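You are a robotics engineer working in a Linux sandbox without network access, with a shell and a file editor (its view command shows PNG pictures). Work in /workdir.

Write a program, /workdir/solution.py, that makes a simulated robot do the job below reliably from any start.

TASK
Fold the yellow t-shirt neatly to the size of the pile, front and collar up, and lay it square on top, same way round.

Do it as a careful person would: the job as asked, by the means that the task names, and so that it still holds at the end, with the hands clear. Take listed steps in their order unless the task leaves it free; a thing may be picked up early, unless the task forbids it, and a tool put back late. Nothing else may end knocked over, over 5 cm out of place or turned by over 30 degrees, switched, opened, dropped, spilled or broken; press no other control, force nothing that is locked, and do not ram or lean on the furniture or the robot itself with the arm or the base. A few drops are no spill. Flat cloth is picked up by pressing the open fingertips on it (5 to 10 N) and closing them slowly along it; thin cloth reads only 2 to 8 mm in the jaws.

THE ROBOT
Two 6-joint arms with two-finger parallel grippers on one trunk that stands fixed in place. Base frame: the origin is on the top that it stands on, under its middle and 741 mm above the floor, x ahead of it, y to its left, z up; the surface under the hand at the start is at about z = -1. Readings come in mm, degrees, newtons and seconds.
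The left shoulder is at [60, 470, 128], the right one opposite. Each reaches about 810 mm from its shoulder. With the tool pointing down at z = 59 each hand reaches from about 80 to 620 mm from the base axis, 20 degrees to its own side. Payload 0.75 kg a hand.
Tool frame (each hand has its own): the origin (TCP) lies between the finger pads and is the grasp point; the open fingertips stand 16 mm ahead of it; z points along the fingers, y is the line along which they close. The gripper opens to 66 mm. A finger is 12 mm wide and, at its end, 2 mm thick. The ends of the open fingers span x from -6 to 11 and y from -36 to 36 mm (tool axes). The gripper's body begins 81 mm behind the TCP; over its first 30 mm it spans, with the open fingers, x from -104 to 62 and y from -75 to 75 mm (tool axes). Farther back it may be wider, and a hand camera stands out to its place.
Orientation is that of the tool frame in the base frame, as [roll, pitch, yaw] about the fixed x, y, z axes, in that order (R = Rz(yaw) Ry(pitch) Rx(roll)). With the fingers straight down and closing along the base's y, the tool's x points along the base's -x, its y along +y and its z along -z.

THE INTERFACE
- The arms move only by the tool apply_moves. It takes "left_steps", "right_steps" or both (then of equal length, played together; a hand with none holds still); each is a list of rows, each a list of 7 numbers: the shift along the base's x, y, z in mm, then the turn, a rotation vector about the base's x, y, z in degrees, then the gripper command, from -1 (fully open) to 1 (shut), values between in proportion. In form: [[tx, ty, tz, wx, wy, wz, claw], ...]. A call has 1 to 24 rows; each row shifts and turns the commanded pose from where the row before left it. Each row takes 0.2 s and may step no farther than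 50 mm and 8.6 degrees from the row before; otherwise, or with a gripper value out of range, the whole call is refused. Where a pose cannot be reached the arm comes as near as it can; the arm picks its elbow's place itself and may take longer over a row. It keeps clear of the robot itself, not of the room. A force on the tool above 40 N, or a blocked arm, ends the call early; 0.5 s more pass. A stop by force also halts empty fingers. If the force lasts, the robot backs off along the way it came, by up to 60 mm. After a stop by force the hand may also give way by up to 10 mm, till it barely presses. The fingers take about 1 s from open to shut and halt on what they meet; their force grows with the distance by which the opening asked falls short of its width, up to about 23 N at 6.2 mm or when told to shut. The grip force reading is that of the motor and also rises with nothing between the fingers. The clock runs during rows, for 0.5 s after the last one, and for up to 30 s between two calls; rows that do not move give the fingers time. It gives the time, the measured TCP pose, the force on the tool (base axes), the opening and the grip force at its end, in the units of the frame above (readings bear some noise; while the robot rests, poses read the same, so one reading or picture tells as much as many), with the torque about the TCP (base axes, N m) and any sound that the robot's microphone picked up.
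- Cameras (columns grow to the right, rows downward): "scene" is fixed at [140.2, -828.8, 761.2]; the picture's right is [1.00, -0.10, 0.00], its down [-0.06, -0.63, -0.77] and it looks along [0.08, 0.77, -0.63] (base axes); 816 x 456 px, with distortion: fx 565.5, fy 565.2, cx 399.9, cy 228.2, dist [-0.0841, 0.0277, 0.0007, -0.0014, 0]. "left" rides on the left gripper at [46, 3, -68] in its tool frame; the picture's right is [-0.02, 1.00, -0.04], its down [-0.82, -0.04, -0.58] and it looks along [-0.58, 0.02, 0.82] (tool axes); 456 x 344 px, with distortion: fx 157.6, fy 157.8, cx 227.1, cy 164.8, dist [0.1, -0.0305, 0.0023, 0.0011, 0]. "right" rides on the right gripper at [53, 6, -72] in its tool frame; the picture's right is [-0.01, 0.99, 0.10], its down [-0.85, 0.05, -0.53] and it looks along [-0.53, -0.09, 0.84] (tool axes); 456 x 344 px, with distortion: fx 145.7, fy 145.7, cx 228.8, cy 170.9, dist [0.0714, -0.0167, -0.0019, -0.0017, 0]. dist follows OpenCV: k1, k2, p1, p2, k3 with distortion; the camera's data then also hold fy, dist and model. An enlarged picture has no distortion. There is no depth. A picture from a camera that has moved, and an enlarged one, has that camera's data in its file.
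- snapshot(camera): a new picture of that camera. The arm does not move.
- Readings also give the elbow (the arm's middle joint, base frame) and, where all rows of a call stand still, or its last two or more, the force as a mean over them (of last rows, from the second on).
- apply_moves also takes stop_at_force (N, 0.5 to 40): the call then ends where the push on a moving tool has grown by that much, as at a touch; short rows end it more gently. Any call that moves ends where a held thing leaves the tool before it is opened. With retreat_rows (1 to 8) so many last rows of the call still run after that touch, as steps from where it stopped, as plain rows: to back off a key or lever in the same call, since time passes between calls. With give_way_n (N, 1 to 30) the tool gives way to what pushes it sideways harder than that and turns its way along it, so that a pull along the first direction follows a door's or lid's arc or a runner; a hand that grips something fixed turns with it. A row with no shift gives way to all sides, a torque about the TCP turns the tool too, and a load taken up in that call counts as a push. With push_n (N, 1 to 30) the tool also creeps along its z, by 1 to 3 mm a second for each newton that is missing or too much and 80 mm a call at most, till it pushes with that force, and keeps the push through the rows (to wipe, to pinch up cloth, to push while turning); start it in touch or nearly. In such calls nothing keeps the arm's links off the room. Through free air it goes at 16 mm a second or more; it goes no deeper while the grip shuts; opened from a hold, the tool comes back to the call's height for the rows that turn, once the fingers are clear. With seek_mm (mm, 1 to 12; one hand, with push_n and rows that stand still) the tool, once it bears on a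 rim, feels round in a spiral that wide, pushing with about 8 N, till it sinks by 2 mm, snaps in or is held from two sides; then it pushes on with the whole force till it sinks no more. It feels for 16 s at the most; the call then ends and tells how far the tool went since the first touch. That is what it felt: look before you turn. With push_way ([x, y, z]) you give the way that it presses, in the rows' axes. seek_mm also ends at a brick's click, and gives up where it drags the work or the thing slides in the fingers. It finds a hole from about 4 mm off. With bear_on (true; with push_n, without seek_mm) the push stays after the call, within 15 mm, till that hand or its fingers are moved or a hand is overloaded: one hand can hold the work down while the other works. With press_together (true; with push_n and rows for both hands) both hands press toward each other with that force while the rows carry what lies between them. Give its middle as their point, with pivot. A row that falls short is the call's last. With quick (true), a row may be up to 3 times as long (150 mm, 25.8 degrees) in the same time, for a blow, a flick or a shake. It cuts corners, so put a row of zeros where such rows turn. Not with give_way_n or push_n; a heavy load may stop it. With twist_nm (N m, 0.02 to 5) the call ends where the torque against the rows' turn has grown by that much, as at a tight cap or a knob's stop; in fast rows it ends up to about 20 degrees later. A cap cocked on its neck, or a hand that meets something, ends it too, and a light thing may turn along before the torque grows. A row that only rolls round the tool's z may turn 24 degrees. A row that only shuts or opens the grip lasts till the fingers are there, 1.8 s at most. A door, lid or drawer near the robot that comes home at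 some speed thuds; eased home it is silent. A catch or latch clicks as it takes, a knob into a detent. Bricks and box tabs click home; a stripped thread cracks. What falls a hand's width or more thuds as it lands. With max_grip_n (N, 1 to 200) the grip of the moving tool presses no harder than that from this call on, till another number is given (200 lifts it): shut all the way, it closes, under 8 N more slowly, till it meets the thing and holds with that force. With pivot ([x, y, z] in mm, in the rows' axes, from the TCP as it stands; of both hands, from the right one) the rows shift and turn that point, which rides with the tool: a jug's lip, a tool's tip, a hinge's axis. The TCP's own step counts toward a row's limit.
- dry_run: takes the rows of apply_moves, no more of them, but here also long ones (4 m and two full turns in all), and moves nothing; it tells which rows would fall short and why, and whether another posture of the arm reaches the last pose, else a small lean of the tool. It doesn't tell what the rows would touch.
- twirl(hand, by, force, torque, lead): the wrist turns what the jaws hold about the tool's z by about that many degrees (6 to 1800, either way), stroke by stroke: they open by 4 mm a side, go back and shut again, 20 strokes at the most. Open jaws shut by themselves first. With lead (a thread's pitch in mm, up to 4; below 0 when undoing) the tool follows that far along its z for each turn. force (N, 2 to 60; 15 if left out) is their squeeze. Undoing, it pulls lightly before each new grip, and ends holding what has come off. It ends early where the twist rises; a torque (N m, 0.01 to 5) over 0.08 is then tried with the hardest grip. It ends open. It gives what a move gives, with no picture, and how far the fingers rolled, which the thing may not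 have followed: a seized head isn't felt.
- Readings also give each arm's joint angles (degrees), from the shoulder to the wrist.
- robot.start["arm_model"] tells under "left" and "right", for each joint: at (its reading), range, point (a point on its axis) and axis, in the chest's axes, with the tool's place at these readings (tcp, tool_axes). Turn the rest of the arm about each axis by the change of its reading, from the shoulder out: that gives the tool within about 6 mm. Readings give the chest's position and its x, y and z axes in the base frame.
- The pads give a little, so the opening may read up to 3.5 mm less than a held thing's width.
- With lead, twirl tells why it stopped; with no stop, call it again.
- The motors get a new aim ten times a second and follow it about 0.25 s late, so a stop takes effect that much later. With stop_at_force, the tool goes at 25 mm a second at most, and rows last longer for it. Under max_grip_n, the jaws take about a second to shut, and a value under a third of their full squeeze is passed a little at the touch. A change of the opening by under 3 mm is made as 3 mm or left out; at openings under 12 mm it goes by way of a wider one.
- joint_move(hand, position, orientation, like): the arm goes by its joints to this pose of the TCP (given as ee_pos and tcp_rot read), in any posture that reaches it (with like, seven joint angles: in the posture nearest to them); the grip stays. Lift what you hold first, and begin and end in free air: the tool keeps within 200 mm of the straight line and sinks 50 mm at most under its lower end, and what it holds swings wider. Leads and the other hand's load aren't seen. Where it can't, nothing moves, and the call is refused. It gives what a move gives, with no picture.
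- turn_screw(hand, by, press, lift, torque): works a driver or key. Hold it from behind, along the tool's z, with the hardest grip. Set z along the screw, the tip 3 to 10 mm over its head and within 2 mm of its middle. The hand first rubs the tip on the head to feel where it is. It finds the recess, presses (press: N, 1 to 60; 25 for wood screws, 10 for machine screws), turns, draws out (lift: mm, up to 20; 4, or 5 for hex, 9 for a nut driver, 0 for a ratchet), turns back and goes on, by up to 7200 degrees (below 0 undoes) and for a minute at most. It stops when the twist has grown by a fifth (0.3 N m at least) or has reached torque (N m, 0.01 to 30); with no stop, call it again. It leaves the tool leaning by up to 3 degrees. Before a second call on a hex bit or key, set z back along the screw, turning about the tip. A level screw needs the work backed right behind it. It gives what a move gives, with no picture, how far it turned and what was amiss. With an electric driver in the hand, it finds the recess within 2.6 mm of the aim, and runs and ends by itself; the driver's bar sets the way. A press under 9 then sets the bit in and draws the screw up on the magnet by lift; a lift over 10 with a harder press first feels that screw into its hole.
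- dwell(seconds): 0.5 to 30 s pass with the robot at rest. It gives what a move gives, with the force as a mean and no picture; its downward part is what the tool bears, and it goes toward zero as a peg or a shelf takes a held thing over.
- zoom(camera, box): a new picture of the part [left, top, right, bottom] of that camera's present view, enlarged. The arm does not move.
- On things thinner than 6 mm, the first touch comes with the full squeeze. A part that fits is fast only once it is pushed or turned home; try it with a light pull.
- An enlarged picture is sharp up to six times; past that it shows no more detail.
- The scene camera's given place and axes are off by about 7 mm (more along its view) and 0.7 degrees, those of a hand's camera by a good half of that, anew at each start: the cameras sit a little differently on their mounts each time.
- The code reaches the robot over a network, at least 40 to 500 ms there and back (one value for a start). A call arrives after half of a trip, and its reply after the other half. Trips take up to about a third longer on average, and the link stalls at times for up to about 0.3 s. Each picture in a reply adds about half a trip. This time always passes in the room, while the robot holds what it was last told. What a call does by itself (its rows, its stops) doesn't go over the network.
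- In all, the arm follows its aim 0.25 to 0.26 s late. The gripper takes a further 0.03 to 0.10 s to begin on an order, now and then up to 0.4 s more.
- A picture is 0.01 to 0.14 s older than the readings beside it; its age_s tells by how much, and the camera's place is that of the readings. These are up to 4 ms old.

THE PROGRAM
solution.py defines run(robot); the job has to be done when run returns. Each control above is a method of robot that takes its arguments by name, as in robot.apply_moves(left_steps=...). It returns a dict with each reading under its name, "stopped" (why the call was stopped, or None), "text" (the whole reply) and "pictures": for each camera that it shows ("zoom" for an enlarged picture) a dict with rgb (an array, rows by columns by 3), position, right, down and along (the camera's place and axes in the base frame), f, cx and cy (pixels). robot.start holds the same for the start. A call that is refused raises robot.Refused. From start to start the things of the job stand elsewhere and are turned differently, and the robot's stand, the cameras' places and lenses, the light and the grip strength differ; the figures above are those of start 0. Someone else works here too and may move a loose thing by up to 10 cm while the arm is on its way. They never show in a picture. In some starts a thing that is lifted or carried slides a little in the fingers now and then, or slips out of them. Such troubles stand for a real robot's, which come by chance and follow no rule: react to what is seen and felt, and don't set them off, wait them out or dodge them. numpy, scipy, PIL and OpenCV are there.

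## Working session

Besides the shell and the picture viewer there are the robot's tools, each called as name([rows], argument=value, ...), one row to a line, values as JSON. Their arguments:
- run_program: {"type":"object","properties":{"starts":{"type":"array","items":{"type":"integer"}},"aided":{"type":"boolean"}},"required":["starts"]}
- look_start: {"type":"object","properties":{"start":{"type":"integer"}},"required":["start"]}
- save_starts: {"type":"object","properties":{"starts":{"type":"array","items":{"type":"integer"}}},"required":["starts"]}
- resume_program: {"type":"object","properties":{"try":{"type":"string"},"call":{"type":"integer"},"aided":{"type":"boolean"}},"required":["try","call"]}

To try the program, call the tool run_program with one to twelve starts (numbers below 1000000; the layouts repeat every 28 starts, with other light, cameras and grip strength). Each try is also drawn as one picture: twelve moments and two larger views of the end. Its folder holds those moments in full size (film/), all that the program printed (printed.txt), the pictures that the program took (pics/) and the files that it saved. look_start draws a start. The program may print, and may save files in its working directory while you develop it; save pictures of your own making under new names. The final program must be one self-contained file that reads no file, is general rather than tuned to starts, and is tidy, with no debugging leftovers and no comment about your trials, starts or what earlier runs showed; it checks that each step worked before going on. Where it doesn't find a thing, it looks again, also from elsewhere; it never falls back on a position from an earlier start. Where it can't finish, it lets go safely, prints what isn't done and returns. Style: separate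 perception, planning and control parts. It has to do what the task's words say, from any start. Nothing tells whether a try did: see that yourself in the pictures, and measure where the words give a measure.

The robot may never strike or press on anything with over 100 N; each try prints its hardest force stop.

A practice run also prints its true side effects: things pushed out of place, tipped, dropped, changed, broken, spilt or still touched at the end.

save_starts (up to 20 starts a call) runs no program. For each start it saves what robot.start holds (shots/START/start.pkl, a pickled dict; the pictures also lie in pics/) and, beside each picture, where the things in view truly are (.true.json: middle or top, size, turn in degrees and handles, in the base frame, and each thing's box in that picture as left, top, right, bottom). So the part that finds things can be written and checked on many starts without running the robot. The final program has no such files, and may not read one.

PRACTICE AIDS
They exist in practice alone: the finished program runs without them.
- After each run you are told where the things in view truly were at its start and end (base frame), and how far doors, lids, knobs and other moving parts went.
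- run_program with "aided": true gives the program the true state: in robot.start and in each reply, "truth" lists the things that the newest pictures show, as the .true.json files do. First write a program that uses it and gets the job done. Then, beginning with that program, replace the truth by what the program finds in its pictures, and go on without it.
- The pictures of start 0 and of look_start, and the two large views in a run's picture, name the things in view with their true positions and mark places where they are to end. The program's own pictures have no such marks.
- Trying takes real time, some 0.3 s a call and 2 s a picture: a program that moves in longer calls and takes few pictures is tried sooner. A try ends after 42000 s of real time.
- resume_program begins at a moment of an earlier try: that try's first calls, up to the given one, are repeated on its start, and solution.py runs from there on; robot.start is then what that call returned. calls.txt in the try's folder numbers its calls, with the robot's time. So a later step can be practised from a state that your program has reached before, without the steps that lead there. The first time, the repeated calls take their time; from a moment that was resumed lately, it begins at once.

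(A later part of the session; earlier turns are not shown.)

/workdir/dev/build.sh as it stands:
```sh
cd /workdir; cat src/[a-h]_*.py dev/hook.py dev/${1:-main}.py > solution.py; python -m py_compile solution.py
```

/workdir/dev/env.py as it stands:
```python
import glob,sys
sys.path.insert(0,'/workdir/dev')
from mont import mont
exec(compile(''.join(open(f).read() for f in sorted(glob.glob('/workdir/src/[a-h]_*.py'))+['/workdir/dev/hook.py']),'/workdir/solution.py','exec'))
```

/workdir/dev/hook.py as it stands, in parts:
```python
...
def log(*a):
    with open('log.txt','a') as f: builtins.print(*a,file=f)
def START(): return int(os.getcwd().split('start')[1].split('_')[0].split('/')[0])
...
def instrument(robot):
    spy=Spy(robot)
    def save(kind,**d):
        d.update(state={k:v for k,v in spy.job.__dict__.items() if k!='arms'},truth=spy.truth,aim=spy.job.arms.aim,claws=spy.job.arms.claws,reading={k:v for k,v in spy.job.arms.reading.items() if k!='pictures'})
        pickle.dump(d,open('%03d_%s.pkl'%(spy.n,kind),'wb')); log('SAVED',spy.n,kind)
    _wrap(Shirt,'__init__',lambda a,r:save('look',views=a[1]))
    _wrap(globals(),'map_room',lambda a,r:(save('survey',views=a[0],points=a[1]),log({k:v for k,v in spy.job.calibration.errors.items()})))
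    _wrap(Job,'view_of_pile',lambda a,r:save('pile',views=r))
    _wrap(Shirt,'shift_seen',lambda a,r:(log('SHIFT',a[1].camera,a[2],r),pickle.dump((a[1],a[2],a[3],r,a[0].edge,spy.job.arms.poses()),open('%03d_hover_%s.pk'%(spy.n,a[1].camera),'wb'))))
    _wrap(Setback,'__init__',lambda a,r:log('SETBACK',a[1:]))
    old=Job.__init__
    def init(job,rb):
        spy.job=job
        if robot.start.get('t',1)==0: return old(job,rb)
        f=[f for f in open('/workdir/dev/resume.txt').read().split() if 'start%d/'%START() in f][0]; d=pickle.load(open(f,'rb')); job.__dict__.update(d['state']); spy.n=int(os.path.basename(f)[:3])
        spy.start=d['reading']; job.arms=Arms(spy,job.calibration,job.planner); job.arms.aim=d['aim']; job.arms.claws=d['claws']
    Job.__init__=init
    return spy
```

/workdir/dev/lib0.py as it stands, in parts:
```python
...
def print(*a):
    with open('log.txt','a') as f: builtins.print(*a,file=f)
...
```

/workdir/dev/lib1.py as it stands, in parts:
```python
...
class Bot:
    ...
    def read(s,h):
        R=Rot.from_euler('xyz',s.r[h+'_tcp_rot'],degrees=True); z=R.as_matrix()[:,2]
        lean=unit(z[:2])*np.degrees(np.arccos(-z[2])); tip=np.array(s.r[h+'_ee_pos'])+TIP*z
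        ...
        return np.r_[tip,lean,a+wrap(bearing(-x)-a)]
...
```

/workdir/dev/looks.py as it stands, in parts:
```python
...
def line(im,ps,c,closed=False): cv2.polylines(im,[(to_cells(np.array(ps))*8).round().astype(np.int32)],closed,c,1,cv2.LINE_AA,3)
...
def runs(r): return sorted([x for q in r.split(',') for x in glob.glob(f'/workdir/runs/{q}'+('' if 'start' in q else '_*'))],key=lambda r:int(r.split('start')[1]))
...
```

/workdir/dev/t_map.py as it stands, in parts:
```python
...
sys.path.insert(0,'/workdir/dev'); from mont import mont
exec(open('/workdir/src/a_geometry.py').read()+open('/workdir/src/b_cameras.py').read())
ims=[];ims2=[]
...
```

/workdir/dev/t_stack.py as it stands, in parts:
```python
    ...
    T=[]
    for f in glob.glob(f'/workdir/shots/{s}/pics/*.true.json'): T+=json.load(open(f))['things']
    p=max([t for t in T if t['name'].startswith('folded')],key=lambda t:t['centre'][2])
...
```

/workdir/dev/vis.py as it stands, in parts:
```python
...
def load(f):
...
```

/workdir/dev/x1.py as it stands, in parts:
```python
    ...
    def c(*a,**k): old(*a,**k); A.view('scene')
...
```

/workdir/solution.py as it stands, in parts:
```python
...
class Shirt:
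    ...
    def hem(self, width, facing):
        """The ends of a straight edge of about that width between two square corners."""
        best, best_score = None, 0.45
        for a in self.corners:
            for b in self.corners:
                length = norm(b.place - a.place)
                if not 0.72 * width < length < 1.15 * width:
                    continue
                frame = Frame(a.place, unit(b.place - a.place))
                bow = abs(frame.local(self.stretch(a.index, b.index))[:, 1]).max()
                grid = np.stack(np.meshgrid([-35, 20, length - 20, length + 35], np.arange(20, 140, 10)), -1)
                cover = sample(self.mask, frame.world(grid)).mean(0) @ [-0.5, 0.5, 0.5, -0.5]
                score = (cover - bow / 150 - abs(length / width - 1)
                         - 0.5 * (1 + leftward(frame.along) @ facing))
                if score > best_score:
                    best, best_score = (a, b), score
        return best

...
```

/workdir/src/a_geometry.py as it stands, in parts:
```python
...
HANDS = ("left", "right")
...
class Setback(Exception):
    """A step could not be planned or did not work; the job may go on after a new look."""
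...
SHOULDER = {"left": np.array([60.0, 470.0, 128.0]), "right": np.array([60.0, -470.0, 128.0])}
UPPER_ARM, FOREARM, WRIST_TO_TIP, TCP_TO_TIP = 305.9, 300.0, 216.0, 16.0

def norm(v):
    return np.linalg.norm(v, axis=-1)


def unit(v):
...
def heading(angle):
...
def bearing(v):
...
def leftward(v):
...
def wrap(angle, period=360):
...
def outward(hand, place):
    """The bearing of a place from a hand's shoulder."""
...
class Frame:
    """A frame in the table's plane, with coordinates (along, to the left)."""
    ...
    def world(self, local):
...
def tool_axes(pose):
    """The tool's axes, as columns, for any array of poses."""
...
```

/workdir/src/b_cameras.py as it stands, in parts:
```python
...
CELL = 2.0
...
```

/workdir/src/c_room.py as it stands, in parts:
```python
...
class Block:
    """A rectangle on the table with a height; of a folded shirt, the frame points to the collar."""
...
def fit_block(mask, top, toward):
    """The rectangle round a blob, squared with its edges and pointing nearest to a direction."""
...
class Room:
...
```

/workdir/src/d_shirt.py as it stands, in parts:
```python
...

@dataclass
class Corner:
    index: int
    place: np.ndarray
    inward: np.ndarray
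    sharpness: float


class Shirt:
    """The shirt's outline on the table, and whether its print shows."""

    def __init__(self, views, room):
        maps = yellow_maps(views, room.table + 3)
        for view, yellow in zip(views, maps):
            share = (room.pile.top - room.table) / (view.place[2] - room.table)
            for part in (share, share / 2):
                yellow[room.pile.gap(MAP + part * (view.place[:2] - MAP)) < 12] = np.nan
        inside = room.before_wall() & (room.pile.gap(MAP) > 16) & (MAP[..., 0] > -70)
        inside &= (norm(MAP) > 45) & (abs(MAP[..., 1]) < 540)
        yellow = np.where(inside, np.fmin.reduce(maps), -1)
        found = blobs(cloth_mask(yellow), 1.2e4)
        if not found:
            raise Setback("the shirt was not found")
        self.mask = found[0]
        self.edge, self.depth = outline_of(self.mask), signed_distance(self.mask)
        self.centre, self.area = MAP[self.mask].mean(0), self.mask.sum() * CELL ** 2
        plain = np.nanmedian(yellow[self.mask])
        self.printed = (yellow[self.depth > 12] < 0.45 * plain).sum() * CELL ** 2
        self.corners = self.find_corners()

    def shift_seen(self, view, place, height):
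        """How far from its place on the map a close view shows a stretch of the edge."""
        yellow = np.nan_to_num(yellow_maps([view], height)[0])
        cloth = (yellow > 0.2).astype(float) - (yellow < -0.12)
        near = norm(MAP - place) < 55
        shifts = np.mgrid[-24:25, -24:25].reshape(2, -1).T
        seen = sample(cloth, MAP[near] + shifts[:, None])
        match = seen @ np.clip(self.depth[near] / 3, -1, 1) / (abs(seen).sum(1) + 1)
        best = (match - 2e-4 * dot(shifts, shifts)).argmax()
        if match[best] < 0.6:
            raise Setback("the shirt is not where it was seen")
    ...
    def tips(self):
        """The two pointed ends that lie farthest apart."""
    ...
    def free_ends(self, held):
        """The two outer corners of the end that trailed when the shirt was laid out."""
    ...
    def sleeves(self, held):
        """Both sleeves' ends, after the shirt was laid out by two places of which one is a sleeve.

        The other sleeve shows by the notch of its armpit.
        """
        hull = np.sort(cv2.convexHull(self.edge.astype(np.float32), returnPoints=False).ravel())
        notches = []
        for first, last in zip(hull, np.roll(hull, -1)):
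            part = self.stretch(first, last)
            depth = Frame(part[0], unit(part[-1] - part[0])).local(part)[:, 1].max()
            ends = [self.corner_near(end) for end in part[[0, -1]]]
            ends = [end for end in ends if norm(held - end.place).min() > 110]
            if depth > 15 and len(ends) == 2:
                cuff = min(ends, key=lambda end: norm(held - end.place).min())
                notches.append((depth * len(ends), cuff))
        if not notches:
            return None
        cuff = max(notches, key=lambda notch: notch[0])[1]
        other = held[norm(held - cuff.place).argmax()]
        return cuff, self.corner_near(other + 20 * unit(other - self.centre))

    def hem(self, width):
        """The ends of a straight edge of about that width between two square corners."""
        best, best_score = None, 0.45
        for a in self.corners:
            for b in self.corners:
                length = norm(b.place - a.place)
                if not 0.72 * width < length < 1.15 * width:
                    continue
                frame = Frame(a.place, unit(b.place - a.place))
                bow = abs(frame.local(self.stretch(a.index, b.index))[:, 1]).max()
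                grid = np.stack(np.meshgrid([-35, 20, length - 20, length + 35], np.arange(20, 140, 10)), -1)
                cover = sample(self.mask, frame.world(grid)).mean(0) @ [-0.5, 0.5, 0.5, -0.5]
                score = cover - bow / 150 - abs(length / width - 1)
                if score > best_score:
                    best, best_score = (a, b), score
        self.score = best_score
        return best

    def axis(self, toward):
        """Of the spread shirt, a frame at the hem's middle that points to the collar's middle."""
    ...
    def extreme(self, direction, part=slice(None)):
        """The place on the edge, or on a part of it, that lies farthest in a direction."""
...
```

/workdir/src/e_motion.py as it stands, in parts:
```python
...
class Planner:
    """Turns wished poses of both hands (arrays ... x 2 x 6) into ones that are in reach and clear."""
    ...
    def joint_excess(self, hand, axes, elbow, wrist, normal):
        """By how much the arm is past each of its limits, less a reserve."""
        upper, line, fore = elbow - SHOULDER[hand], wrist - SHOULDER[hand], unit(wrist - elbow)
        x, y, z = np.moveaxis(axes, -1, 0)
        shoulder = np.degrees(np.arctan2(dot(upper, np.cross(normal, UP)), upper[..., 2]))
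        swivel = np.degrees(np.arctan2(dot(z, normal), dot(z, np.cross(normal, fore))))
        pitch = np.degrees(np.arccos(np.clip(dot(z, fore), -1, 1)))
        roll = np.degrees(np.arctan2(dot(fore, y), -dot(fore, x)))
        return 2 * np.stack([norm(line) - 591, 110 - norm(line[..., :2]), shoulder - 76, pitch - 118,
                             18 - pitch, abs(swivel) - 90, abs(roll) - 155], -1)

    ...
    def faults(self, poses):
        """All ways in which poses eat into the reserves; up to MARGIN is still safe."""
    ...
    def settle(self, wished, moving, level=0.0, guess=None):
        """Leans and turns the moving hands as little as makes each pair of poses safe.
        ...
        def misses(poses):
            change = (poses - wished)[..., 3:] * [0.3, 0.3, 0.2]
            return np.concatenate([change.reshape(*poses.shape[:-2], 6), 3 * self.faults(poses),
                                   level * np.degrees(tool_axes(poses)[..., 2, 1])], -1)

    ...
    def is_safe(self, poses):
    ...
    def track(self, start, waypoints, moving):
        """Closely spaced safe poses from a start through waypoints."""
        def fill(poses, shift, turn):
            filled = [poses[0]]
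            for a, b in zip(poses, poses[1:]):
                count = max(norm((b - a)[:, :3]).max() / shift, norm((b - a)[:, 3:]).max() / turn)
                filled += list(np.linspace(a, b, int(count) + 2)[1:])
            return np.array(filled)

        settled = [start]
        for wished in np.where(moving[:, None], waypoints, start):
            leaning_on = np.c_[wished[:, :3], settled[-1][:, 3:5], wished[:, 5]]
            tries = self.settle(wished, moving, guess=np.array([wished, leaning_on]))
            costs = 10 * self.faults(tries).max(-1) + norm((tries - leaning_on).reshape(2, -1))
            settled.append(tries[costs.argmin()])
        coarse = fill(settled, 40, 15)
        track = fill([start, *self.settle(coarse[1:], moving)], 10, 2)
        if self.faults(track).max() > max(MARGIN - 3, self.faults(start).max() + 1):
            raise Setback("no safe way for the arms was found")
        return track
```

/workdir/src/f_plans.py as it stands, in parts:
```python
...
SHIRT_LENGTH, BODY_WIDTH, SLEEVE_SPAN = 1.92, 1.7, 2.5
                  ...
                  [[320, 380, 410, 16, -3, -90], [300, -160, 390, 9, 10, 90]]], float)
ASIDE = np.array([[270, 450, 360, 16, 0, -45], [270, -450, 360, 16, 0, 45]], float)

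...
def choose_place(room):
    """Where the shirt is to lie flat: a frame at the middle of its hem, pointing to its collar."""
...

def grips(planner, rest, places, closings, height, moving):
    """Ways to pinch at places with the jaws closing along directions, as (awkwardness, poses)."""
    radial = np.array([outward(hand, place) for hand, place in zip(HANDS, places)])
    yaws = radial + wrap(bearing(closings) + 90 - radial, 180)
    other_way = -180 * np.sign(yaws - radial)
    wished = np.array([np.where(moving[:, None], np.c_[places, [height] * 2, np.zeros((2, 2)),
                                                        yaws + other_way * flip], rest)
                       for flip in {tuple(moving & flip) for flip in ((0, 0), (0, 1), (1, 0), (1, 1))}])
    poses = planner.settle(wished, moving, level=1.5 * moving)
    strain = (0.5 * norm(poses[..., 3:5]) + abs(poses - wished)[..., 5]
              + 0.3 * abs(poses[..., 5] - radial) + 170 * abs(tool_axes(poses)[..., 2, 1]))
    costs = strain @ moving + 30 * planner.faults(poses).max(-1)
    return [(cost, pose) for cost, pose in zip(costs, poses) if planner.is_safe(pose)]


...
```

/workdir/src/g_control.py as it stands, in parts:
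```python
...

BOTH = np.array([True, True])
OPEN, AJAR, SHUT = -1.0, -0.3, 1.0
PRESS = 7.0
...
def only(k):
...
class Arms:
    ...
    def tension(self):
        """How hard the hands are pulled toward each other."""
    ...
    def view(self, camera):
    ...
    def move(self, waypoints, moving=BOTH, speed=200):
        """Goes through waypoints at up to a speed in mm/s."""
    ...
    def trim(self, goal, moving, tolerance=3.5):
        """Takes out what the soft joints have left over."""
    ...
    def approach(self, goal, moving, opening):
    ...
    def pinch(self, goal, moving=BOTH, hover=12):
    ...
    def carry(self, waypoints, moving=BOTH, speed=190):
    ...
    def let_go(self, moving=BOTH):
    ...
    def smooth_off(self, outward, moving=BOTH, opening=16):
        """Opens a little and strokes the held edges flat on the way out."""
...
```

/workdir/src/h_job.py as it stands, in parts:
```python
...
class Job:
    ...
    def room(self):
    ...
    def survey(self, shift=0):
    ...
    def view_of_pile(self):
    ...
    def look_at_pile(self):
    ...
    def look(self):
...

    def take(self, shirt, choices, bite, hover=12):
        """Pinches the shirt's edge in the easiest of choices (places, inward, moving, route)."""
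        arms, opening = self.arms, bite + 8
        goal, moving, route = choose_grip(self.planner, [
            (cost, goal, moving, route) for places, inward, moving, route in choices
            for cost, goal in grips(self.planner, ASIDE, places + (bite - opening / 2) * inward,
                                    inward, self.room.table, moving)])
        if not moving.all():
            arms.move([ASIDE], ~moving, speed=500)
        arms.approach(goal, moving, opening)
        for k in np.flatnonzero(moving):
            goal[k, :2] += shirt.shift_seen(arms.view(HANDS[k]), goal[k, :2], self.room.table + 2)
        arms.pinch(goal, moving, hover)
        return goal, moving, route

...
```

View /workdir/pics/m.png

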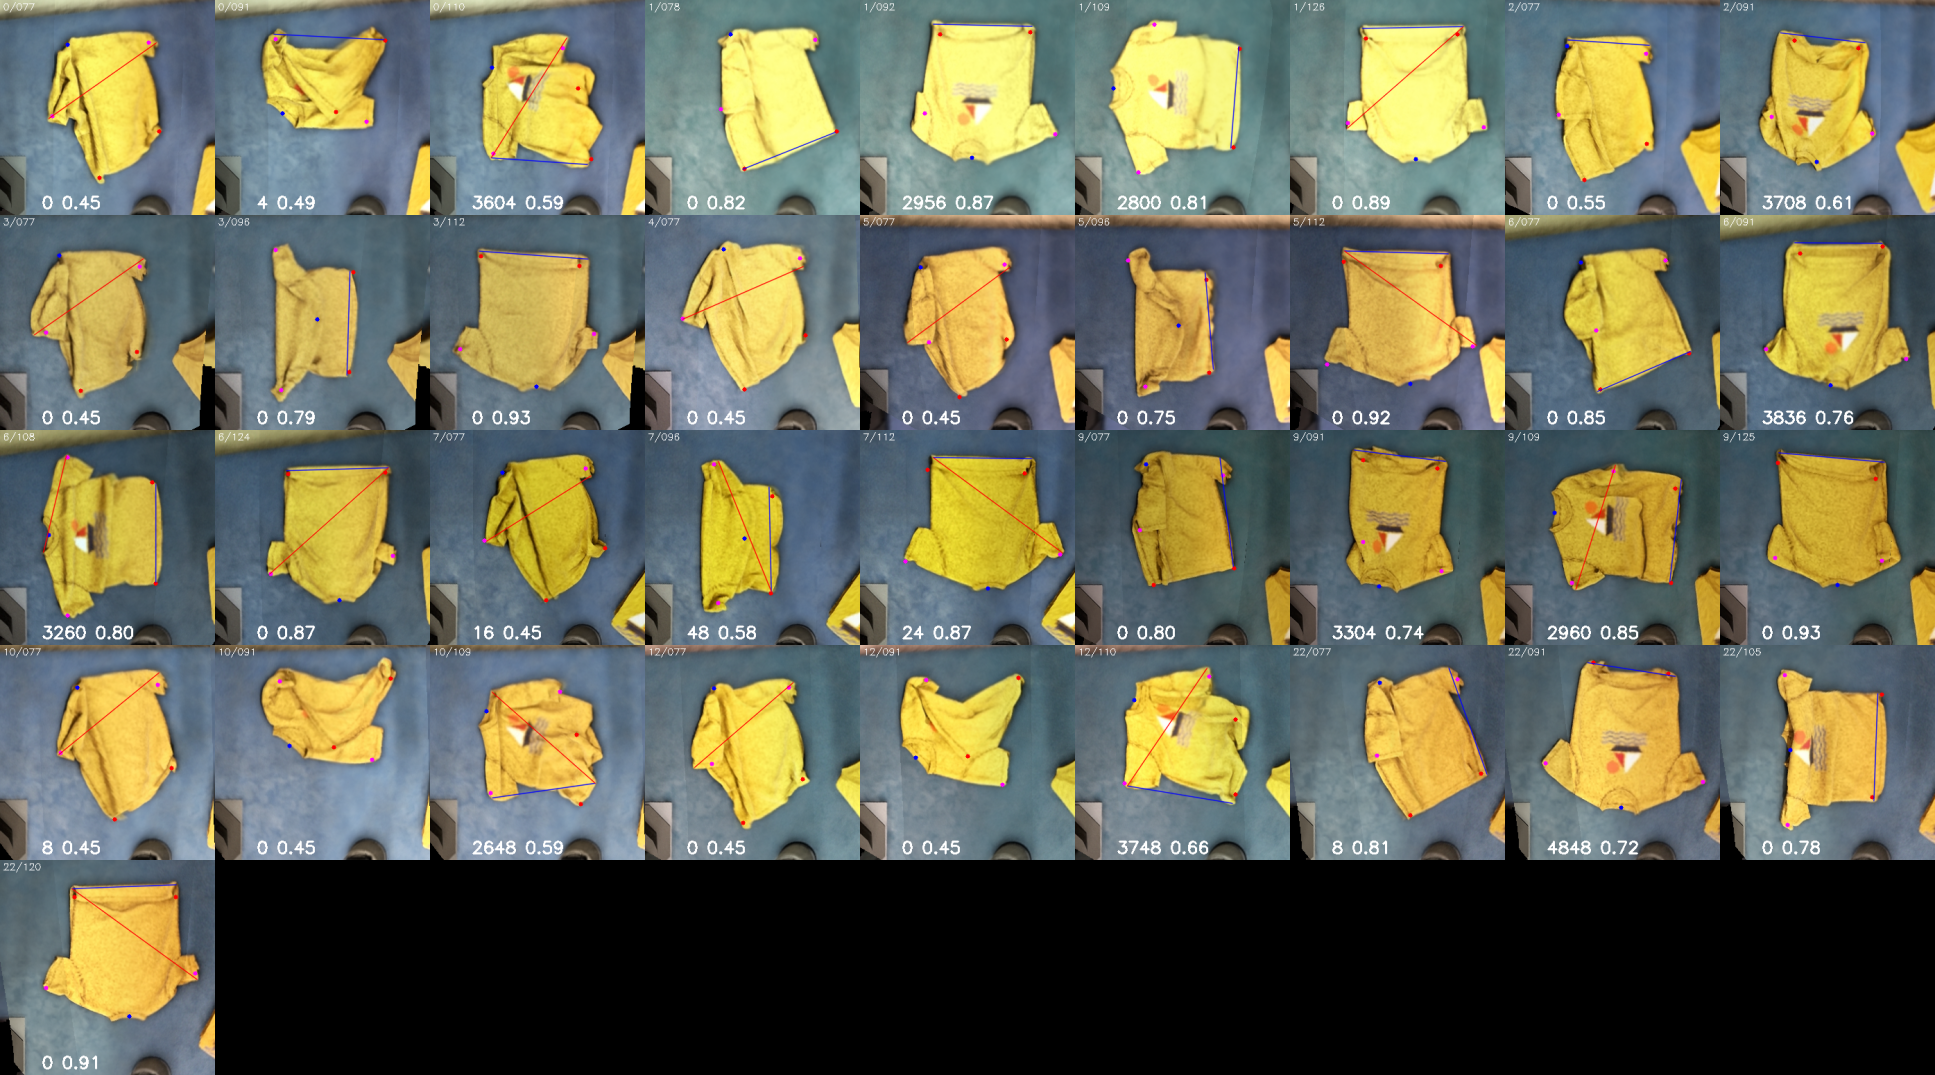

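```bash
cd /workdir; python - <<'E'
p='src/d_shirt.py'; s=open(p).read()
s=s.replace("plain).sum() * CELL ** 2\n","plain).sum() * CELL ** 2 > 500\n")
s=s.replace("def hem(self, width):","def hem(self, width, facing, least):").replace("None, 0.45","None, least")
s=s.replace('''                score = cover - bow / 150 - abs(length / width - 1)
''','''                score = (cover - bow / 150 - abs(length / width - 1)
                         - 0.5 * (1 + leftward(frame.along) @ facing))
''').replace("        self.score = best_score\n","")
s=s.replace("depth * len(ends)","depth")
s=s.rstrip('\n')+'''

    def edge_at(self, frame, axis, value, side):
        """The outermost place on one side at which one of a frame's coordinates has a value."""
        local = frame.local(self.edge)
        return self.edge[(side * local[:, 1 - axis] - 20 * abs(local[:, axis] - value)).argmax()]

    def side_grip(self, frame, length, part, side):
        """Where to take a side edge: just below the sleeve's tip, or just above the hem."""
        upper = frame.local(self.edge)[:, 0] > length / 2
        slant, step, half = {"sleeve": (0.45, -16, upper), "hem": (-1, 13, ~upper)}[part]
        tip = self.extreme([slant, side] @ frame.axes, half)
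        return self.edge_at(frame, 0, frame.local(tip)[0] + step, side)


'''
open(p,'w').write(s)

p='src/e_motion.py'; s=open(p).read()
s=s.replace("[0.3, 0.3, 0.2]","[0.25, 0.25, 0.4]")
open(p,'w').write(s)

p='src/f_plans.py'; s=open(p).read()
s=s[:s.index('def grips(')]+'''@dataclass
class Hold:
    """A way to take the shirt: for both hands a place on its edge and the way in from there."""
    places: np.ndarray
    inward: np.ndarray
    bite: float                 # how far in from the edge the inner finger comes down
    route: object               # gives the poses that follow, from the poses of the pinch
    moving: np.ndarray
    cost: float = 0.0
    leans: np.ndarray = 0.0

    @property
    def opening(self):
        return self.bite + 8

    def pinches(self, planner):
        """The safe poses for the pinch, each with how awkward it is."""
        places, moving = self.places + (self.bite - self.opening / 2) * self.inward, self.moving
        radial = np.array([outward(hand, place) for hand, place in zip(HANDS, places)])
        yaws = radial + wrap(bearing(self.inward) + 90 - radial, 180)
        upright = np.c_[places, [planner.room.table] * 2, np.zeros((2, 2)) + self.leans]
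        wished = np.array([
            np.where(moving[:, None], np.c_[upright, yaws - 180 * np.sign(yaws - radial) * flip], ASIDE)
            for flip in {tuple(moving & flip) for flip in ((0, 0), (0, 1), (1, 0), (1, 1))}])
        poses = planner.settle(wished, moving, level=1.5 * moving)
        strain = (0.5 * norm((poses - wished)[..., 3:5]) + abs(poses - wished)[..., 5]
                  + 0.2 * abs(poses[..., 5] - radial) + 170 * abs(tool_axes(poses)[..., 2, 1]))
        costs = self.cost + strain @ moving + 5 * planner.faults(poses).max(-1)
        return [(cost, pose) for cost, pose in zip(costs, poses) if planner.is_safe(pose)]


def choose_hold(planner, holds):
    """The easiest of some holds whose route is safe all along, and the poses of its pinch."""
    options = [(cost, hold, goal) for hold in holds for cost, goal in hold.pinches(planner)]
    best, lowest = None, np.inf
    for cost, hold, goal in sorted(options, key=lambda option: option[0]):
        if cost > lowest - 10:
            break
        try:
            track = planner.track(goal, hold.route(goal), hold.moving)
        except Setback:
            continue
        off = (track[-1] - hold.route(goal)[-1])[hold.moving]
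        cost += (0.4 * norm(off[:, 3:5]) + abs(off[:, 5])).sum() + 3 * planner.faults(track).max()
        if cost < lowest:
            best, lowest = (hold, goal), cost
    if best is None:
        raise Setback("the hands cannot get at the shirt there")
    return best


def holding_poses(start, stations, keep_lean=False):
    """Poses of both hands for stations (middle, height, bearing from right to left, width)."""
    first, poses = bearing(start[0] - start[1]), []
    yaws = start[:, 5] + wrap(first - start[:, 5], 180)
    for middle, height, angle, width in stations:
        leans = keep_lean * np.outer(start[:, 3:5] @ heading(first), heading(angle))
        poses.append(np.c_[middle + np.outer([0.5, -0.5], width * heading(angle)), [height] * 2,
                           leans, yaws + wrap(angle - 90) - wrap(first - 90)])
    return poses


@dataclass
class Lay:
    """A route that lets the shirt hang from both hands and then draws it out flat behind them."""
    start: np.ndarray
    end: np.ndarray
    angle: float
    floor: float
    length: float
    widest: float

    def lift(self, taken):
        middle, across = taken[:, :2].mean(0), (taken[0] - taken[1])[:2]
        angle = 90 + wrap(bearing(across) - 90)
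        return holding_poses(taken, [
            (middle + part * (self.start - middle), self.floor + rise * self.length,
             angle + part * (self.angle - angle), norm(across) - 15)
            for part, rise in ((0.1, 0.5), (0.4, 0.95), (0.7, 1), (1, 1))])

    def slope(self, taken, width):
        return holding_poses(taken, [
            (self.start + part * (self.end - self.start), self.floor + 14 + drop * (self.length - 14),
             self.angle, width)
            for part, drop in ((0, 1), (0.25, 0.64), (0.58, 0.27), (0.82, 0.09), (1, 0))])

    def __call__(self, taken):
        return self.lift(taken) + self.slope(taken, max(self.widest, norm((taken[0] - taken[1])[:2]) - 15))


def spreading_holds(shirt, part, pair, front_up, place, room):
    """The two ways round to take a pair of corners, each with the lay that suits it.

    The shirt is to end back up with its hem away from the robot.  If the hands have it the wrong
    way round for that, they lay it sideways, from where they can take it the other way round.
    """
    length, width = room.pile.size
    for left, right in (pair, pair[::-1]):
        across = left.place - right.place
        trails_near = leftward(across) @ (shirt.centre - right.place) > 0
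        wrong = {"sleeves": trails_near != front_up, "hem": trails_near == front_up}.get(part, False)
        widest = {"tips": 0, "hem": BODY_WIDTH * width - 25}.get(part, 2.25 * width)
        hang = length * (1.65 if part == "sleeves" else 2)
        if part == "sleeves" and wrong:
            lay = Lay(*SIDEWAYS, 0, room.table, hang, widest)
        else:
            end = place.world((25 if part == "hem" else 40, 0))
            start = end + place.along * (NEAREST_HANG - end[0]) / place.along[0]
            lay = Lay(start, end, bearing(-place.along) + 90, room.table, hang, widest)
        yield Hold(np.array([left.place, right.place]), np.array([left.inward, right.inward]),
                   24 if part == "hem" else 38, lay, BOTH, 2 * abs(wrap(bearing(across) - 110)) + 300 * wrong)


def folding_hold(places, targets, moving, height, bite):
    """A hold that turns the edge at places over onto targets without pulling at the rest."""
    way = unit(targets - places)

    def route(taken):
        travel = targets - (bite - 8) * way - taken[:, :2]
        return [np.c_[taken[:, :2] + part * travel, height + 0.9 * min(part, 1 - part) * norm(travel),
                      (1 - part) * taken[:, 3:5] - 25 * part * way, taken[:, 5]]
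                for part in (0.06, 0.25, 0.45, 0.6, 0.8, 1)]

    return Hold(places, way, bite, route, moving)


def stacking_hold(shirt, parcel, room, bite=34):
    """A hold that lifts a folded shirt by its fold and draws it onto the pile over the collar's edge."""
    pile, length = room.pile, parcel.size[0] - bite + 4
    sides = np.array([-1, 1]) * (parcel.size[1] / 2 - 30)
    places = np.array([shirt.edge_at(parcel.frame, 1, side, -1) for side in sides])

    def route(taken):
        middle, across = taken[:, :2].mean(0), (taken[0] - taken[1])[:2]
        stations = [(middle + part * length * parcel.frame.along, height, bearing(across), norm(across))
                    for part, height in ((0.3, room.table + 0.55 * length), (0.4, pile.top + length + 30))]
        for part, rise in ((-0.06, 1.15), (-0.06, 0.9), (0.15, 0.72), (0.45, 0.42), (0.75, 0.18), (1, 0.12)):
            stations.append((pile.frame.world((parcel.size[0] / 2 - part * length, 0)),
                             pile.top + rise * length, bearing(pile.frame.along) + 90, norm(across)))
        return holding_poses(taken, stations, keep_lean=True)

    # A hand that has to lean to reach the pile leans from the start, so as not to twist its corner.
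    beyond = norm(pile.frame.origin - SHOULDER[:, :2]) - 620
    leans = np.outer(np.clip(0.3 * beyond, 0, 35) * [1, -1], leftward(parcel.frame.along))
    return Hold(places, np.array([parcel.frame.along] * 2), bite, route, BOTH, leans=leans)


'''
s=s.replace("ASIDE = np.array(","SIDEWAYS, NEAREST_HANG = np.array([[322.0, -10.0], [322.0, 245.0]]), 95\nASIDE = np.array(")
open(p,'w').write(s)

p='src/g_control.py'; s=open(p).read()
s=s.replace("BOTH = np.array([True, True])\n","")
open(p,'w').write(s)
p='src/a_geometry.py'; s=open(p).read()
s=s.replace("UP = np","BOTH = np.array([True, True])\nUP = np")
open(p,'w').write(s)

p='src/h_job.py'; s=open(p).read()
s=s[:s.index('    def take(')]+'''    def take(self, shirt, holds, thickness=3):
        """Pinches the shirt's edge in the easiest of some holds, aiming by a close look."""
        arms, (hold, goal) = self.arms, choose_hold(self.planner, holds)
        if not hold.moving.all():
            arms.move([ASIDE], ~hold.moving, speed=500)
        arms.approach(goal, hold.moving, hold.opening)
        for k in np.flatnonzero(hold.moving):
            shift = shirt.shift_seen(arms.view(HANDS[k]), goal[k, :2], self.room.table + 0.6 * thickness)
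            goal[k, :2] += shift if thickness < 8 else hold.inward[k] * (shift @ hold.inward[k])
        arms.pinch(goal, hold.moving, hover=9 + thickness)
        return hold, goal

    def spread(self, shirt, holds):
        """Lifts the shirt, draws the hands apart till it is taut and lays it out."""
        arms, (hold, taken) = self.arms, self.take(shirt, holds)
        lay, slack = hold.route, []
        arms.carry(lay.lift(taken), speed=240)
        width = norm((arms.aim[0] - arms.aim[1])[:2])
        while width < lay.widest - 5:
            width = min(width + 20, lay.widest)
            arms.carry(lay.slope(taken, width)[:1], speed=110)
            slack.append(arms.tension())
            if slack[-1] > max(min(slack) + 4, 6.5):
                width -= 10
                break
        arms.carry(lay.slope(taken, width)[1:])
        self.held, self.trail = arms.poses()[:, :2], unit(lay.start - lay.end)
        arms.smooth_off(unit(np.outer([0.4, -0.4], heading(lay.angle)) - self.trail))

    def next_corners(self, shirt, last):
        """By which part and corners to lift the shirt next, given by which it was lifted last."""
        width = BODY_WIDTH * self.room.pile.size[1]
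        if last is None:
            return "tips", shirt.tips()
        if last in ("hem", "ends") and shirt.hem(width, -self.trail, 0.58):
            return "sleeves", shirt.free_ends(self.held)
        if pair := shirt.hem(width, self.trail, 0.45 if last == "sleeves" else 0.7):
            return "hem", pair
        if pair := shirt.sleeves(self.held):
            return "sleeves", pair
        return "ends", shirt.free_ends(self.held)

    def lies_ready(self, shirt):
        length, width = self.room.pile.size * [SHIRT_LENGTH, BODY_WIDTH]
        if shirt.printed or not shirt.hem(width, -self.place.along, 0.7):
            return False
        frame, seen = shirt.axis(self.place.along)
        log('READY', seen, length, [frame.local(shirt.edge_at(frame, 1, v, 1))[0].round() for v in (-130, -92, 92, 130)], [frame.local(shirt.edge_at(frame, 0, u, s))[1].round() for u in (40, 200) for s in (-1, 1)], shirt.area)
        return seen > 0.97 * length

    def unfold(self, last=None):
        """Lifts and lays out the shirt till it lies flat on its front."""
        for _ in range(8):
            shirt = self.look()
            if last == "hem" and self.lies_ready(shirt):
                return shirt
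            front_up = shirt.printed or last == "sleeves"
            last, pair = self.next_corners(shirt, last)
            log('LIFT', last)
            self.spread(shirt, spreading_holds(shirt, last, pair, front_up, self.place, self.room))
        raise Setback("the shirt did not come to lie flat")

    def fold_over(self, shirt, holds, thickness=3):
        hold, taken = self.take(shirt, holds, thickness)
        self.arms.carry(hold.route(taken), hold.moving, speed=150)
        self.arms.trim(hold.route(taken)[-1], hold.moving)
        self.arms.smooth_off(hold.inward, hold.moving)

    def fold_sides(self, flat, steps=(("sleeve", 24), ("hem", 45))):
        """Folds both sides in, the hem a little narrower so that it stays hidden."""
        shirt, (frame, length) = flat, flat.axis(self.place.along)
        for part, less in steps:
            for side in (1, -1):
                along, across = frame.local(flat.side_grip(frame, length, part, side))
                targets = frame.world([(along, side * (self.room.pile.size[1] - less) - across)] * 2)
                places = np.array([shirt.side_grip(frame, length, part, side)] * 2)
                self.fold_over(shirt, [folding_hold(places, targets, only(k), self.room.table + 13, 24)
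                                       for k in range(2)])
            shirt = self.look()
        return shirt, frame

    def fold_half(self, shirt, frame):
        """Lays the hem on the shoulders."""
        strip = fit_block(shirt.mask, 0, frame.along)
        end = strip.size[0] / 2
        hem = min(end - 20, 3 * end - 2 * self.room.pile.size[0] - 10)
        places = np.array([shirt.edge_at(strip.frame, 1, side, -1) for side in (-54, 54)])
        targets = strip.frame.world([(hem, -54), (hem, 54)])
        log('STRIP', strip, hem)
        self.fold_over(shirt, [folding_hold(places, targets, BOTH, self.room.table + 20, 32)], thickness=8)
        return self.look(), strip.frame

    def stack(self, shirt, frame):
        parcel = fit_block(shirt.mask, 0, frame.along)
        log('PARCEL', parcel)
        hold, taken = self.take(shirt, [stacking_hold(shirt, parcel, self.room)], thickness=18)
        self.arms.carry(hold.route(taken)[:3]); self.arms.view('scene')
        self.arms.carry(hold.route(taken)[3:], speed=120)
        self.arms.trim(hold.route(taken)[-1], BOTH)
        self.arms.smooth_off(np.array([-self.room.pile.frame.along] * 2), opening=26)

    def set_down(self):
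        """After a setback, draws out on the table what a hand still holds, and frees the hands."""
        arms, holding = self.arms, self.arms.holding()
        if holding.all():
            holding = only(0)
        arms.let_go(~holding)
        arms.move([ASIDE], ~holding)
        if holding.any():
            hand = HANDS[holding.argmax()]
            for along, height in ((400, 480), (300, 300), (170, 120), (30, 25)):
                spot = self.place.world((along, 0))
                arms.move([[[*spot, self.room.table + height, 0, 0, outward(hand, spot)]] * 2], holding)
            arms.let_go(holding)
'''
open(p,'w').write(s)
E
cat > dev/main.py <<'E'
def run(robot):
    job=Job(instrument(robot)); st=START()
    job.survey(); job.place=choose_place(job.room); log(job.room.pile,job.room.table,job.room.wall,job.place)
    try:
        for _ in range(3):
            try: s=job.unfold(); break
            except Setback as e: log('RECOVER',e); job.set_down()
        else: return
        steps=[(("sleeve", 24), ("hem", 45)),(("hem", 45),("sleeve", 24)),(("sleeve", 30), ("hem", 30))][st%3]
        s,f=job.fold_half(*job.fold_sides(s,steps)); job.look_at_pile(); job.stack(s,f); job.view_of_pile(); job.arms.move([ASIDE]); job.arms.view('scene')
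    except Setback as e:
        print('setback',e); log(traceback.format_exc())
E
sed -i "s/    _wrap(Setback,'__init__',lambda a,r:log('SETBACK',a\[1:\]))/    _wrap(Setback,'__init__',lambda a,r:any(x.name=='choose_hold' for x in traceback.extract_stack()) and 'safe' in a[1] or log('SETBACK',a[1:]))/" dev/hook.py
sh dev/build.sh; cat > dev/t_plan.py <<'E'
# plans the next lift for saved looks, without the robot
from looks import *
def jobof(d):
    j=Job.__new__(Job); j.__dict__.update(d['state']); return j
if __name__=='__main__':
  for r in runs('015'):
    last=None; fs=sorted(glob.glob(r+'/*look.pkl'))
    for f in fs:
        d=pickle.load(open(f,'rb')); j=jobof(d); s=Shirt(d['views'],j.room)
        if last: j.trail=heading(-90) if abs(j.held[0,1]-j.held[1,1])<50 else j.place.along
        if last and j.trail[1]<-.9: last='sleeves'
        fu=s.printed or last=='sleeves'; last,pair=j.next_corners(s,last); t=time.time()
        try: h,g=choose_hold(j.planner,spreading_holds(s,last,pair,fu,j.place,j.room)); print(f[-20:-9],last,h.route.angle.__round__(),round(h.cost),g[:,3:].round().ravel(),round(time.time()-t,1))
        except Setback: print(f[-20:-9],last,'FAIL',[c.place for c in pair])
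E
cd dev; python t_plan.py; rm -f log.txt
```

```text
_start0/063 tips 90 70 [ 0.  0. 48.  0.  0. 83.] 1.0
_start0/077 sleeves 0 330 [  0.   0.  33.  17.   4. 193.] 3.7
_start0/091 ends FAIL [array([259.9, -13.7]), array([325.1, 280.6])]
_start0/110 sleeves 90 75 [ 0.  0. 58. 25. 16. 32.] 0.9
_start1/063 tips 90 32 [ 0.  0. -1.  0.  0. 32.] 0.5
_start1/078 hem 90 304 [   0.    0. -114.    0.    0.  -25.] 0.5
_start1/092 sleeves 0 344 [  0.   0.  13.   0.   0. 161.] 1.6
_start1/109 hem 90 131 [  0.   0. -58.   6.   4.  35.] 0.6
_start1/126 sleeves 90 40 [  0.   0.  40.   0.   0. 141.] 0.3
_start2/063 tips 85 32 [ 0.  0. 23.  0.  0. 56.] 1.4
_start2/077 ends FAIL [array([191.7,  13.1]), array([102.9, 216.5])]
_start2/091 sleeves 0 302 [   0.    0. -103.    0.    0.  165.] 1.5
_start3/063 tips 85 38 [ 0.  0. 22.  0.  0. 64.] 1.3
_start3/077 sleeves 0 330 [   0.    0. -129.   15.   13.   39.] 1.0
_start3/096 hem FAIL [array([156. ,  58.5]), array([457. ,  49.7])]
_start3/112 sleeves FAIL [array([238.9, -42.4]), array([225.5, 369.6])]
_start4/063 tips 85 19 [ 0.  0.  2.  0.  0. 36.] 0.5
_start4/077 sleeves 0 307 [  0.   0.  25.  23.  -5. 160.] 1.6
_start5/063 tips 90 28 [ 0.  0. 19.  0.  0. 50.] 1.3
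_start5/077 sleeves 0 333 [   0.    0. -131.   38.   -8.  166.] 3.0
_start5/096 hem 90 150 [  0.   0. -27.  10.  18.  62.] 0.5
_start5/112 sleeves 90 31 [  0.   0.  22.   7.  -6. 143.] 0.6
_start6/063 tips 90 48 [ 0.  0. 27.  2.  6. 71.] 1.5
_start6/077 hem 90 307 [   0.    0. -115.    0.    0.  153.] 0.3
_start6/091 sleeves 0 345 [  0.   0.  -9.   0.   0. 159.] 1.9
_start6/108 hem 90 140 [  0.   0. -48.   8.   3. 206.] 1.6
_start6/124 sleeves 90 30 [   0.    0. -128.    0.    0.  129.] 0.4
_start7/063 tips 90 50 [ 0.  0. 39.  8. 12. 53.] 1.3
_start7/077 sleeves 0 324 [  0.   0.  36.  29.  -8. 158.] 2.3
_start7/096 hem 90 143 [  0.   0. -61.  12.  21.  60.] 0.4
_start7/112 sleeves 90 37 [  0.   0.  23.   0.   0. -29.] 0.7
_start9/063 tips 85 27 [ 0.  0. 22.  7. 10. 55.] 0.8
_start9/077 hem 85 315 [   0.    0. -116.    0.    0.  147.] 3.0
_start9/091 sleeves 0 350 [  0.   0.   3.   0.   0. 154.] 1.9
_start9/109 hem 85 533 [ 43.  -1.   3.   0.   0. -53.] 9.0
_start9/125 sleeves FAIL [array([244.2, -80.5]), array([250.6, 299.4])]
start10/063 tips 90 26 [ 0.  0. 22.  0.  0. 57.] 1.4
start10/077 sleeves 0 339 [ 0.  0. 34. 11. 15. 55.] 2.0
start10/091 ends 90 66 [  0.   0.  40.   0.   0. 142.] 2.9
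start10/109 sleeves 90 123 [  0.   0. -40.   0.   0.  -6.] 0.4
start12/063 tips 90 15 [ 0.  0.  2.  0.  0. 42.] 0.7
start12/077 sleeves 0 341 [   0.    0. -132.   14.   14.   44.] 1.0
start12/091 ends FAIL [array([217.7,  20.8]), array([330.6, 315.3])]
start12/110 sleeves 90 72 [ 0.  0. 47. 19. 32. 59.] 1.2
start22/063 tips 90 9 [ 0.  0. 11.  0.  0. 53.] 0.7
start22/077 hem 90 316 [   0.    0. -108.    0.    0.  -21.] 0.4
start22/091 sleeves 0 353 [  0.   0.  -2.   0.   0. 165.] 1.7
start22/105 hem 90 136 [  0.   0. -66.   4.   7.  59.] 0.5
start22/120 sleeves 90 35 [  0.   0.  14.   0.   0. 142.] 0.4
```

```bash
cd /workdir/dev; cat >> looks.py <<'E'
def jobof(d):
    j=Job.__new__(Job); j.__dict__.update(d['state']); return j
def fname(pl,i):
    per=['reach','near','shoulder','pitch+','pitch-','swivel','roll','wound']+['mast%d'%k for k in range(16)]+['table%d'%k for k in range(4,16)]+[n+str(k) for n in ['wall','pile']+['thing']*(len(pl.room.things)>0) for k in range(16)]
    return (['L'+x for x in per]+['R'+x for x in per]+['arms%d'%k for k in range(16)])[i]
def why(pl,holds):
    for h in holds:
        safe=pl.is_safe; pl.is_safe=lambda p:True; P=h.pinches(pl); pl.is_safe=safe; print(' hold',h.places.ravel().round(),round(h.cost))
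        for c,g in P:
            f=pl.faults(g); s='   %d %s pinch %d %s'%(c,g[:,3:].ravel().round(),f.max(),fname(pl,f.argmax()))
            if f.max()<11:
                try: pl.track(g,h.route(g),h.moving); s+=' OK'
                except Setback as e:
                    t=e.__traceback__.tb_next.tb_frame.f_locals['track']; F=pl.faults(t); i=F.max(1).argmax(); s+=' | track %d/%d %d %s %s'%(i,len(t),F.max(),fname(pl,F[i].argmax()),t[i].ravel().round())
            print(s)
E
python - <<'E'
from looks import *
for f,last in (('2/077','tips'),('3/096','sleeves'),('3/112','hem'),('9/109','sleeves'),('9/125','hem')):
    d=pickle.load(open('/workdir/runs/015_start'+f+'_look.pkl','rb')); j=jobof(d); s=Shirt(d['views'],j.room); j.trail=heading(-90) if last=='sleeves' else j.place.along
    fu=s.printed or last=='sleeves'; last,pair=j.next_corners(s,last); print(f)
    why(j.planner,sorted(spreading_holds(s,last,pair,fu,j.place,j.room),key=lambda h:h.cost)[:1])
E
```

```text
2/077
 hold [103. 216. 192.  13.] 7
   37 [   0.    0. -113.    0.    0.  -44.] pinch 0 Lreach | track 83/208 47 Rroll [104. 270. 434.   4. -17. -94.  91.  80. 434.  19.  74. -69.]
   48 [  0.   0.  67.   0.   0. 136.] pinch 0 Lreach | track 107/199 92 Lnear [109. 339. 434.  15. -18.  88.  81.  15. 434.   2.  39.  85.]
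   59 [  0.   0.  67.   0.   0. -44.] pinch 0 Lreach | track 163/309 83 Lnear [110. 346. 434.  15. -15.  93.  80.   8. 434. -45.  35. -70.]
   26 [   0.    0. -113.    0.    0.  136.] pinch 0 Lreach | track 81/150 46 Lpitch+ [113. 386. 434.  -1.   1. -95.  77. -32. 434.   2.  31.  85.]
3/096
 hold [156.  58. 457.  50.] 137
   207 [  0.   0. -54.  16.  11. 211.] pinch 0 Rreach | track 87/164 19 Lnear [107. 317. 429.   4. -15. -95.  83.  37. 429.   3.  41.  85.]
   184 [   3.   -4. -234.   11.   14.   51.] pinch 0 Rreach | track 96/222 71 Lnear [ 106.  295.  429.   -4.  -37. -234.  134.   31.  429.   18.   57.  -66.]
   238 [   3.   -4. -234.   16.   11.  211.] pinch 0 Rreach | track 82/178 64 Lnear [ 106.  296.  429.   -5.  -38. -235.  133.   31.  429.    6.   41.   96.]
   150 [  0.   0. -54.  11.  14.  51.] pinch 0 Rreach | track 98/196 46 Rroll [107. 309. 429.  -7. -21. -92.  97.  38. 429.  24.  69. -68.]
3/112
 hold [226. 370. 239. -42.] 36
   77 [  0.   0.  13.   9.  -8. -40.] pinch 0 Rpile3 | track 105/198 49 Rroll [112. 377. 352.   0.   1.  86.  78. -22. 352.  32.  46. -66.]
   87 [   0.    0. -167.    9.   -8.  140.] pinch 0 Rpile2 | track 77/134 16 Lpitch+ [113. 385. 352.  -1.   2. -95.  77. -30. 352.   1.  11.  85.]
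   94 [   0.    0. -167.    9.   -8.  -40.] pinch 0 Rpile3 | track 105/198 49 Rroll [112. 377. 352.  -0.   1. -95.  78. -22. 352.  32.  45. -66.]
   70 [  0.   0.  13.   9.  -8. 140.] pinch 0 Rpile2 | track 78/135 16 Lpitch+ [113. 385. 352.  -1.   2.  90.  77. -30. 352.   1.  11.  85.]
9/109
 hold [181. -36. 476. -70.] 127
   180 [  0.   0. -53.   9.   3. 203.] pinch 0 Rroll | track 93/166 12 Lnear [116. 306. 433.  18. -17. -95.  90.  12. 433.   2.  38.  85.]
   162 [   1.   -1. -231.    0.    0.   34.] pinch 0 Lreach | track 105/264 68 Lnear [ 111.  258.  445.   -2.  -49. -235.  152.   -3.  445.  -35.   41.  -74.]
   209 [   1.   -1. -231.    9.    3.  203.] pinch 0 Rroll | track 86/193 57 Lnear [ 111.  258.  445.   -4.  -50. -233.  153.   -3.  445.    8.   39.   99.]
   133 [  0.   0. -53.   0.   0.  34.] pinch 0 Lreach | track 159/247 49 Rroll [152. 303. 381.  -6. -15. -95. 126.   9. 381. -67.  16. -79.]
9/125
 hold [251. 299. 244. -81.] 42
   73 [  0.   0.  24.   0.   0. 156.] pinch 0 Lreach | track 73/135 15 Lpitch+ [113. 371. 366.   1.  -1.  85.  77. -52. 366.   0.  10.  85.]
   82 [   0.    0. -156.    0.    0.  -24.] pinch 0 Lreach | track 92/194 48 Rroll [112. 356. 366.   2.  -4. -95.  78. -36. 366.  35.  45. -66.]
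   82 [   0.    0. -156.    0.    0.  156.] pinch 0 Lreach | track 73/135 15 Lpitch+ [113. 371. 366.   1.  -1. -95.  77. -52. 366.   1.  10.  85.]
   73 [  0.   0.  24.   0.   0. -24.] pinch 0 Lreach | track 92/194 48 Rroll [112. 356. 366.   2.  -4.  88.  78. -36. 366.  35.  44. -66.]
```

```bash
cd /workdir; python - <<'E'
p='src/e_motion.py'; s=open(p).read()
s=s.replace("110 - norm(line[..., :2])","75 - norm(line[..., :2])")
s=s.replace('''            leaning_on =''','''            radial = bearing(wished[:, :2] - SHOULDERS)
            wished[moving, 5] = np.clip(wished[:, 5], radial - 153, radial + 153)[moving]
            leaning_on =''')
open(p,'w').write(s)
p='src/a_geometry.py'; s=open(p).read()
s=s.replace("UPPER_ARM, FOREARM,","SHOULDERS = np.array([SHOULDER[hand][:2] for hand in HANDS])\nUPPER_ARM, FOREARM,",1)
open(p,'w').write(s)
p='src/f_plans.py'; s=open(p).read()
s=s.replace("SHOULDER[:, :2]","SHOULDERS")
s=s.replace('''            lay = Lay(start, end,''','''            start[1] = min(start[1], SHOULDERS[0, 1] - 170 - max(widest, norm(across) - 30) / 2)
            lay = Lay(start, end,''')
open(p,'w').write(s)
E
sh dev/build.sh; cd dev; python t_plan.py | awk '/FAIL/ || $4>400 || $NF>2.5'; rm -f log.txt; cat > t_fold.py <<'E'
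from looks import *
d=pickle.load(open('/workdir/runs/018_start1/196_look.pkl','rb')); j=jobof(d); s=Shirt(d['views'],j.room)
for sh in ((0,0),(-20,70)):
    strip=fit_block(s.mask,0,heading(180)); places=np.array([s.edge_at(strip.frame,1,side,-1) for side in(-54,54)])+sh; print(strip)
    h=folding_hold(places,strip.frame.world([(195,-54),(195,54)])+sh,BOTH,16,32); why(j.planner,[h]); g=choose_hold(j.planner,[h])[1]; print(g,j.planner.track(g,h.route(g),BOTH)[-1])
d=pickle.load(open('/workdir/runs/018_start1/213_look.pkl','rb')); j=jobof(d); sh=Shirt(d['views'],j.room); parcel=Block(Frame(np.array([245.,72]),heading(180)),np.array([225.,184]),20)
for s in range(28):
    T=[]
    for f in glob.glob(f'/workdir/shots/{s}/pics/*.true.json'): T+=json.load(open(f))['things']
    p=max([t for t in T if t['name'].startswith('folded')],key=lambda t:t['centre'][2])
    room=Room(table=p['centre'][2]-50,pile=Block(Frame(np.array(p['centre'][:2]),heading(p['yaw']+90)),np.array([221.,187]),p['centre'][2]+5)); pl=Planner(room)
    h=stacking_hold(sh,parcel,room)
    try: g=choose_hold(pl,[h])[1]
    except Setback: print(s,'FAIL'); why(pl,[h]); continue
    q=pl.track(g,h.route(g),BOTH); print(s,pl.faults(q).max().round(),g[:,3:].ravel().round(),(q[-1]-h.route(g)[-1])[:,3:].ravel().round())
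E
python t_fold.py; rm -f log.txt
```

```text
Block(frame=Frame(origin=array([335.7,  79.8]), along=array([-1.,  0.])), size=array([442. , 196.8]), top=0)
 hold [556. 133. 548.  24.] 0
   71 [  0.  -7. -90.   5.  35. -97.] pinch 0 Rreach OK
   61 [ 0. -2. 90.  6. 34. 82.] pinch 0 Rreach OK
   84 [ -0.  -2.  90.   6.  34. -98.] pinch 0 Lreach | track 57/67 45 Lroll [203. 135.  50.  19. -15.  84. 202.  27.  49.  10.  12. -74.]
   74 [ -1.  -3. -75.  -2.  45.  94.] pinch 1 Rreach OK
[[544.  133.4  -4.1   0.2  -1.8  90. ]
 [536.   24.3  -4.1   5.8  33.9  81.9]] [[165.  134.9  16.    6.9 -15.7  77.5]
 [164.4  26.8  16.   24.9  22.   81.1]]
Block(frame=Frame(origin=array([335.7,  79.8]), along=array([-1.,  0.])), size=array([442. , 196.8]), top=0)
 hold [536. 203. 528.  94.] 0
   136 [  -6.   16.  -72.   19.   35. -107.] pinch 1 Rtable8 OK
   66 [-0.  0. 90. 10. 45. 79.] pinch 0 Rtable6 OK
   122 [   0.   -0.   90.   19.   35. -107.] pinch 1 Rtable8 | track 56/65 45 Lroll [183. 205.  50.  18. -16.  85. 182.  97.  49.  16.   9. -67.]
   82 [ -6.  16. -72.  10.  45.  81.] pinch 0 Rreach OK
[[524.  203.4  -4.1  -0.    0.   89.8]
 [516.   94.3  -4.1   9.8  45.   79.1]] [[145.  204.9  16.    7.3 -18.3  76.8]
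 [144.4  96.8  16.   21.   21.   77. ]]
0 0.0 [ -0. -29.  90.   0.   6.  90.] [  0.   0. -15.   0.   0.   0.]
1 FAIL
 hold [364. 134. 350.  10.] 0Traceback (most recent call last):
  File "/workdir/dev/t_fold.py", line 13, in <module>
    try: g=choose_hold(pl,[h])[1]
           ~~~~~~~~~~~^^^^^^^^
  File "/workdir/solution.py", line 856, in choose_hold
    raise Setback("the hands cannot get at the shirt there")
sol.Setback: the hands cannot get at the shirt there

During handling of the above exception, another exception occurred:

Traceback (most recent call last):
  File "/workdir/dev/t_fold.py", line 14, in <module>
    except Setback: print(s,'FAIL'); why(pl,[h]); continue
                                     ~~~^^^^^^^^
  File "/workdir/dev/looks.py", line 45, in why
    f=pl.faults(g); s='   %d %s pinch %d %s'%(c,g[:,3:].ravel().round(),f.max(),fname(pl,f.argmax()))
                                                                                ~~~~~^^^^^^^^^^^^^^^
  File "/workdir/dev/looks.py", line 39, in fname
    per=['reach','near','shoulder','pitch+','pitch-','swivel','roll','wound']+['mast%d'%k for k in range(16)]+['table%d'%k for k in range(4,16)]+[n+str(k) for n in ['wall','pile']+['thing']*(len(pl.room.things)>0) for k in range(16)]
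                                                                                                                                                                                               ~~~^^^^^^^^^^^^^^^^
TypeError: object of type 'NoneType' has no len()
```

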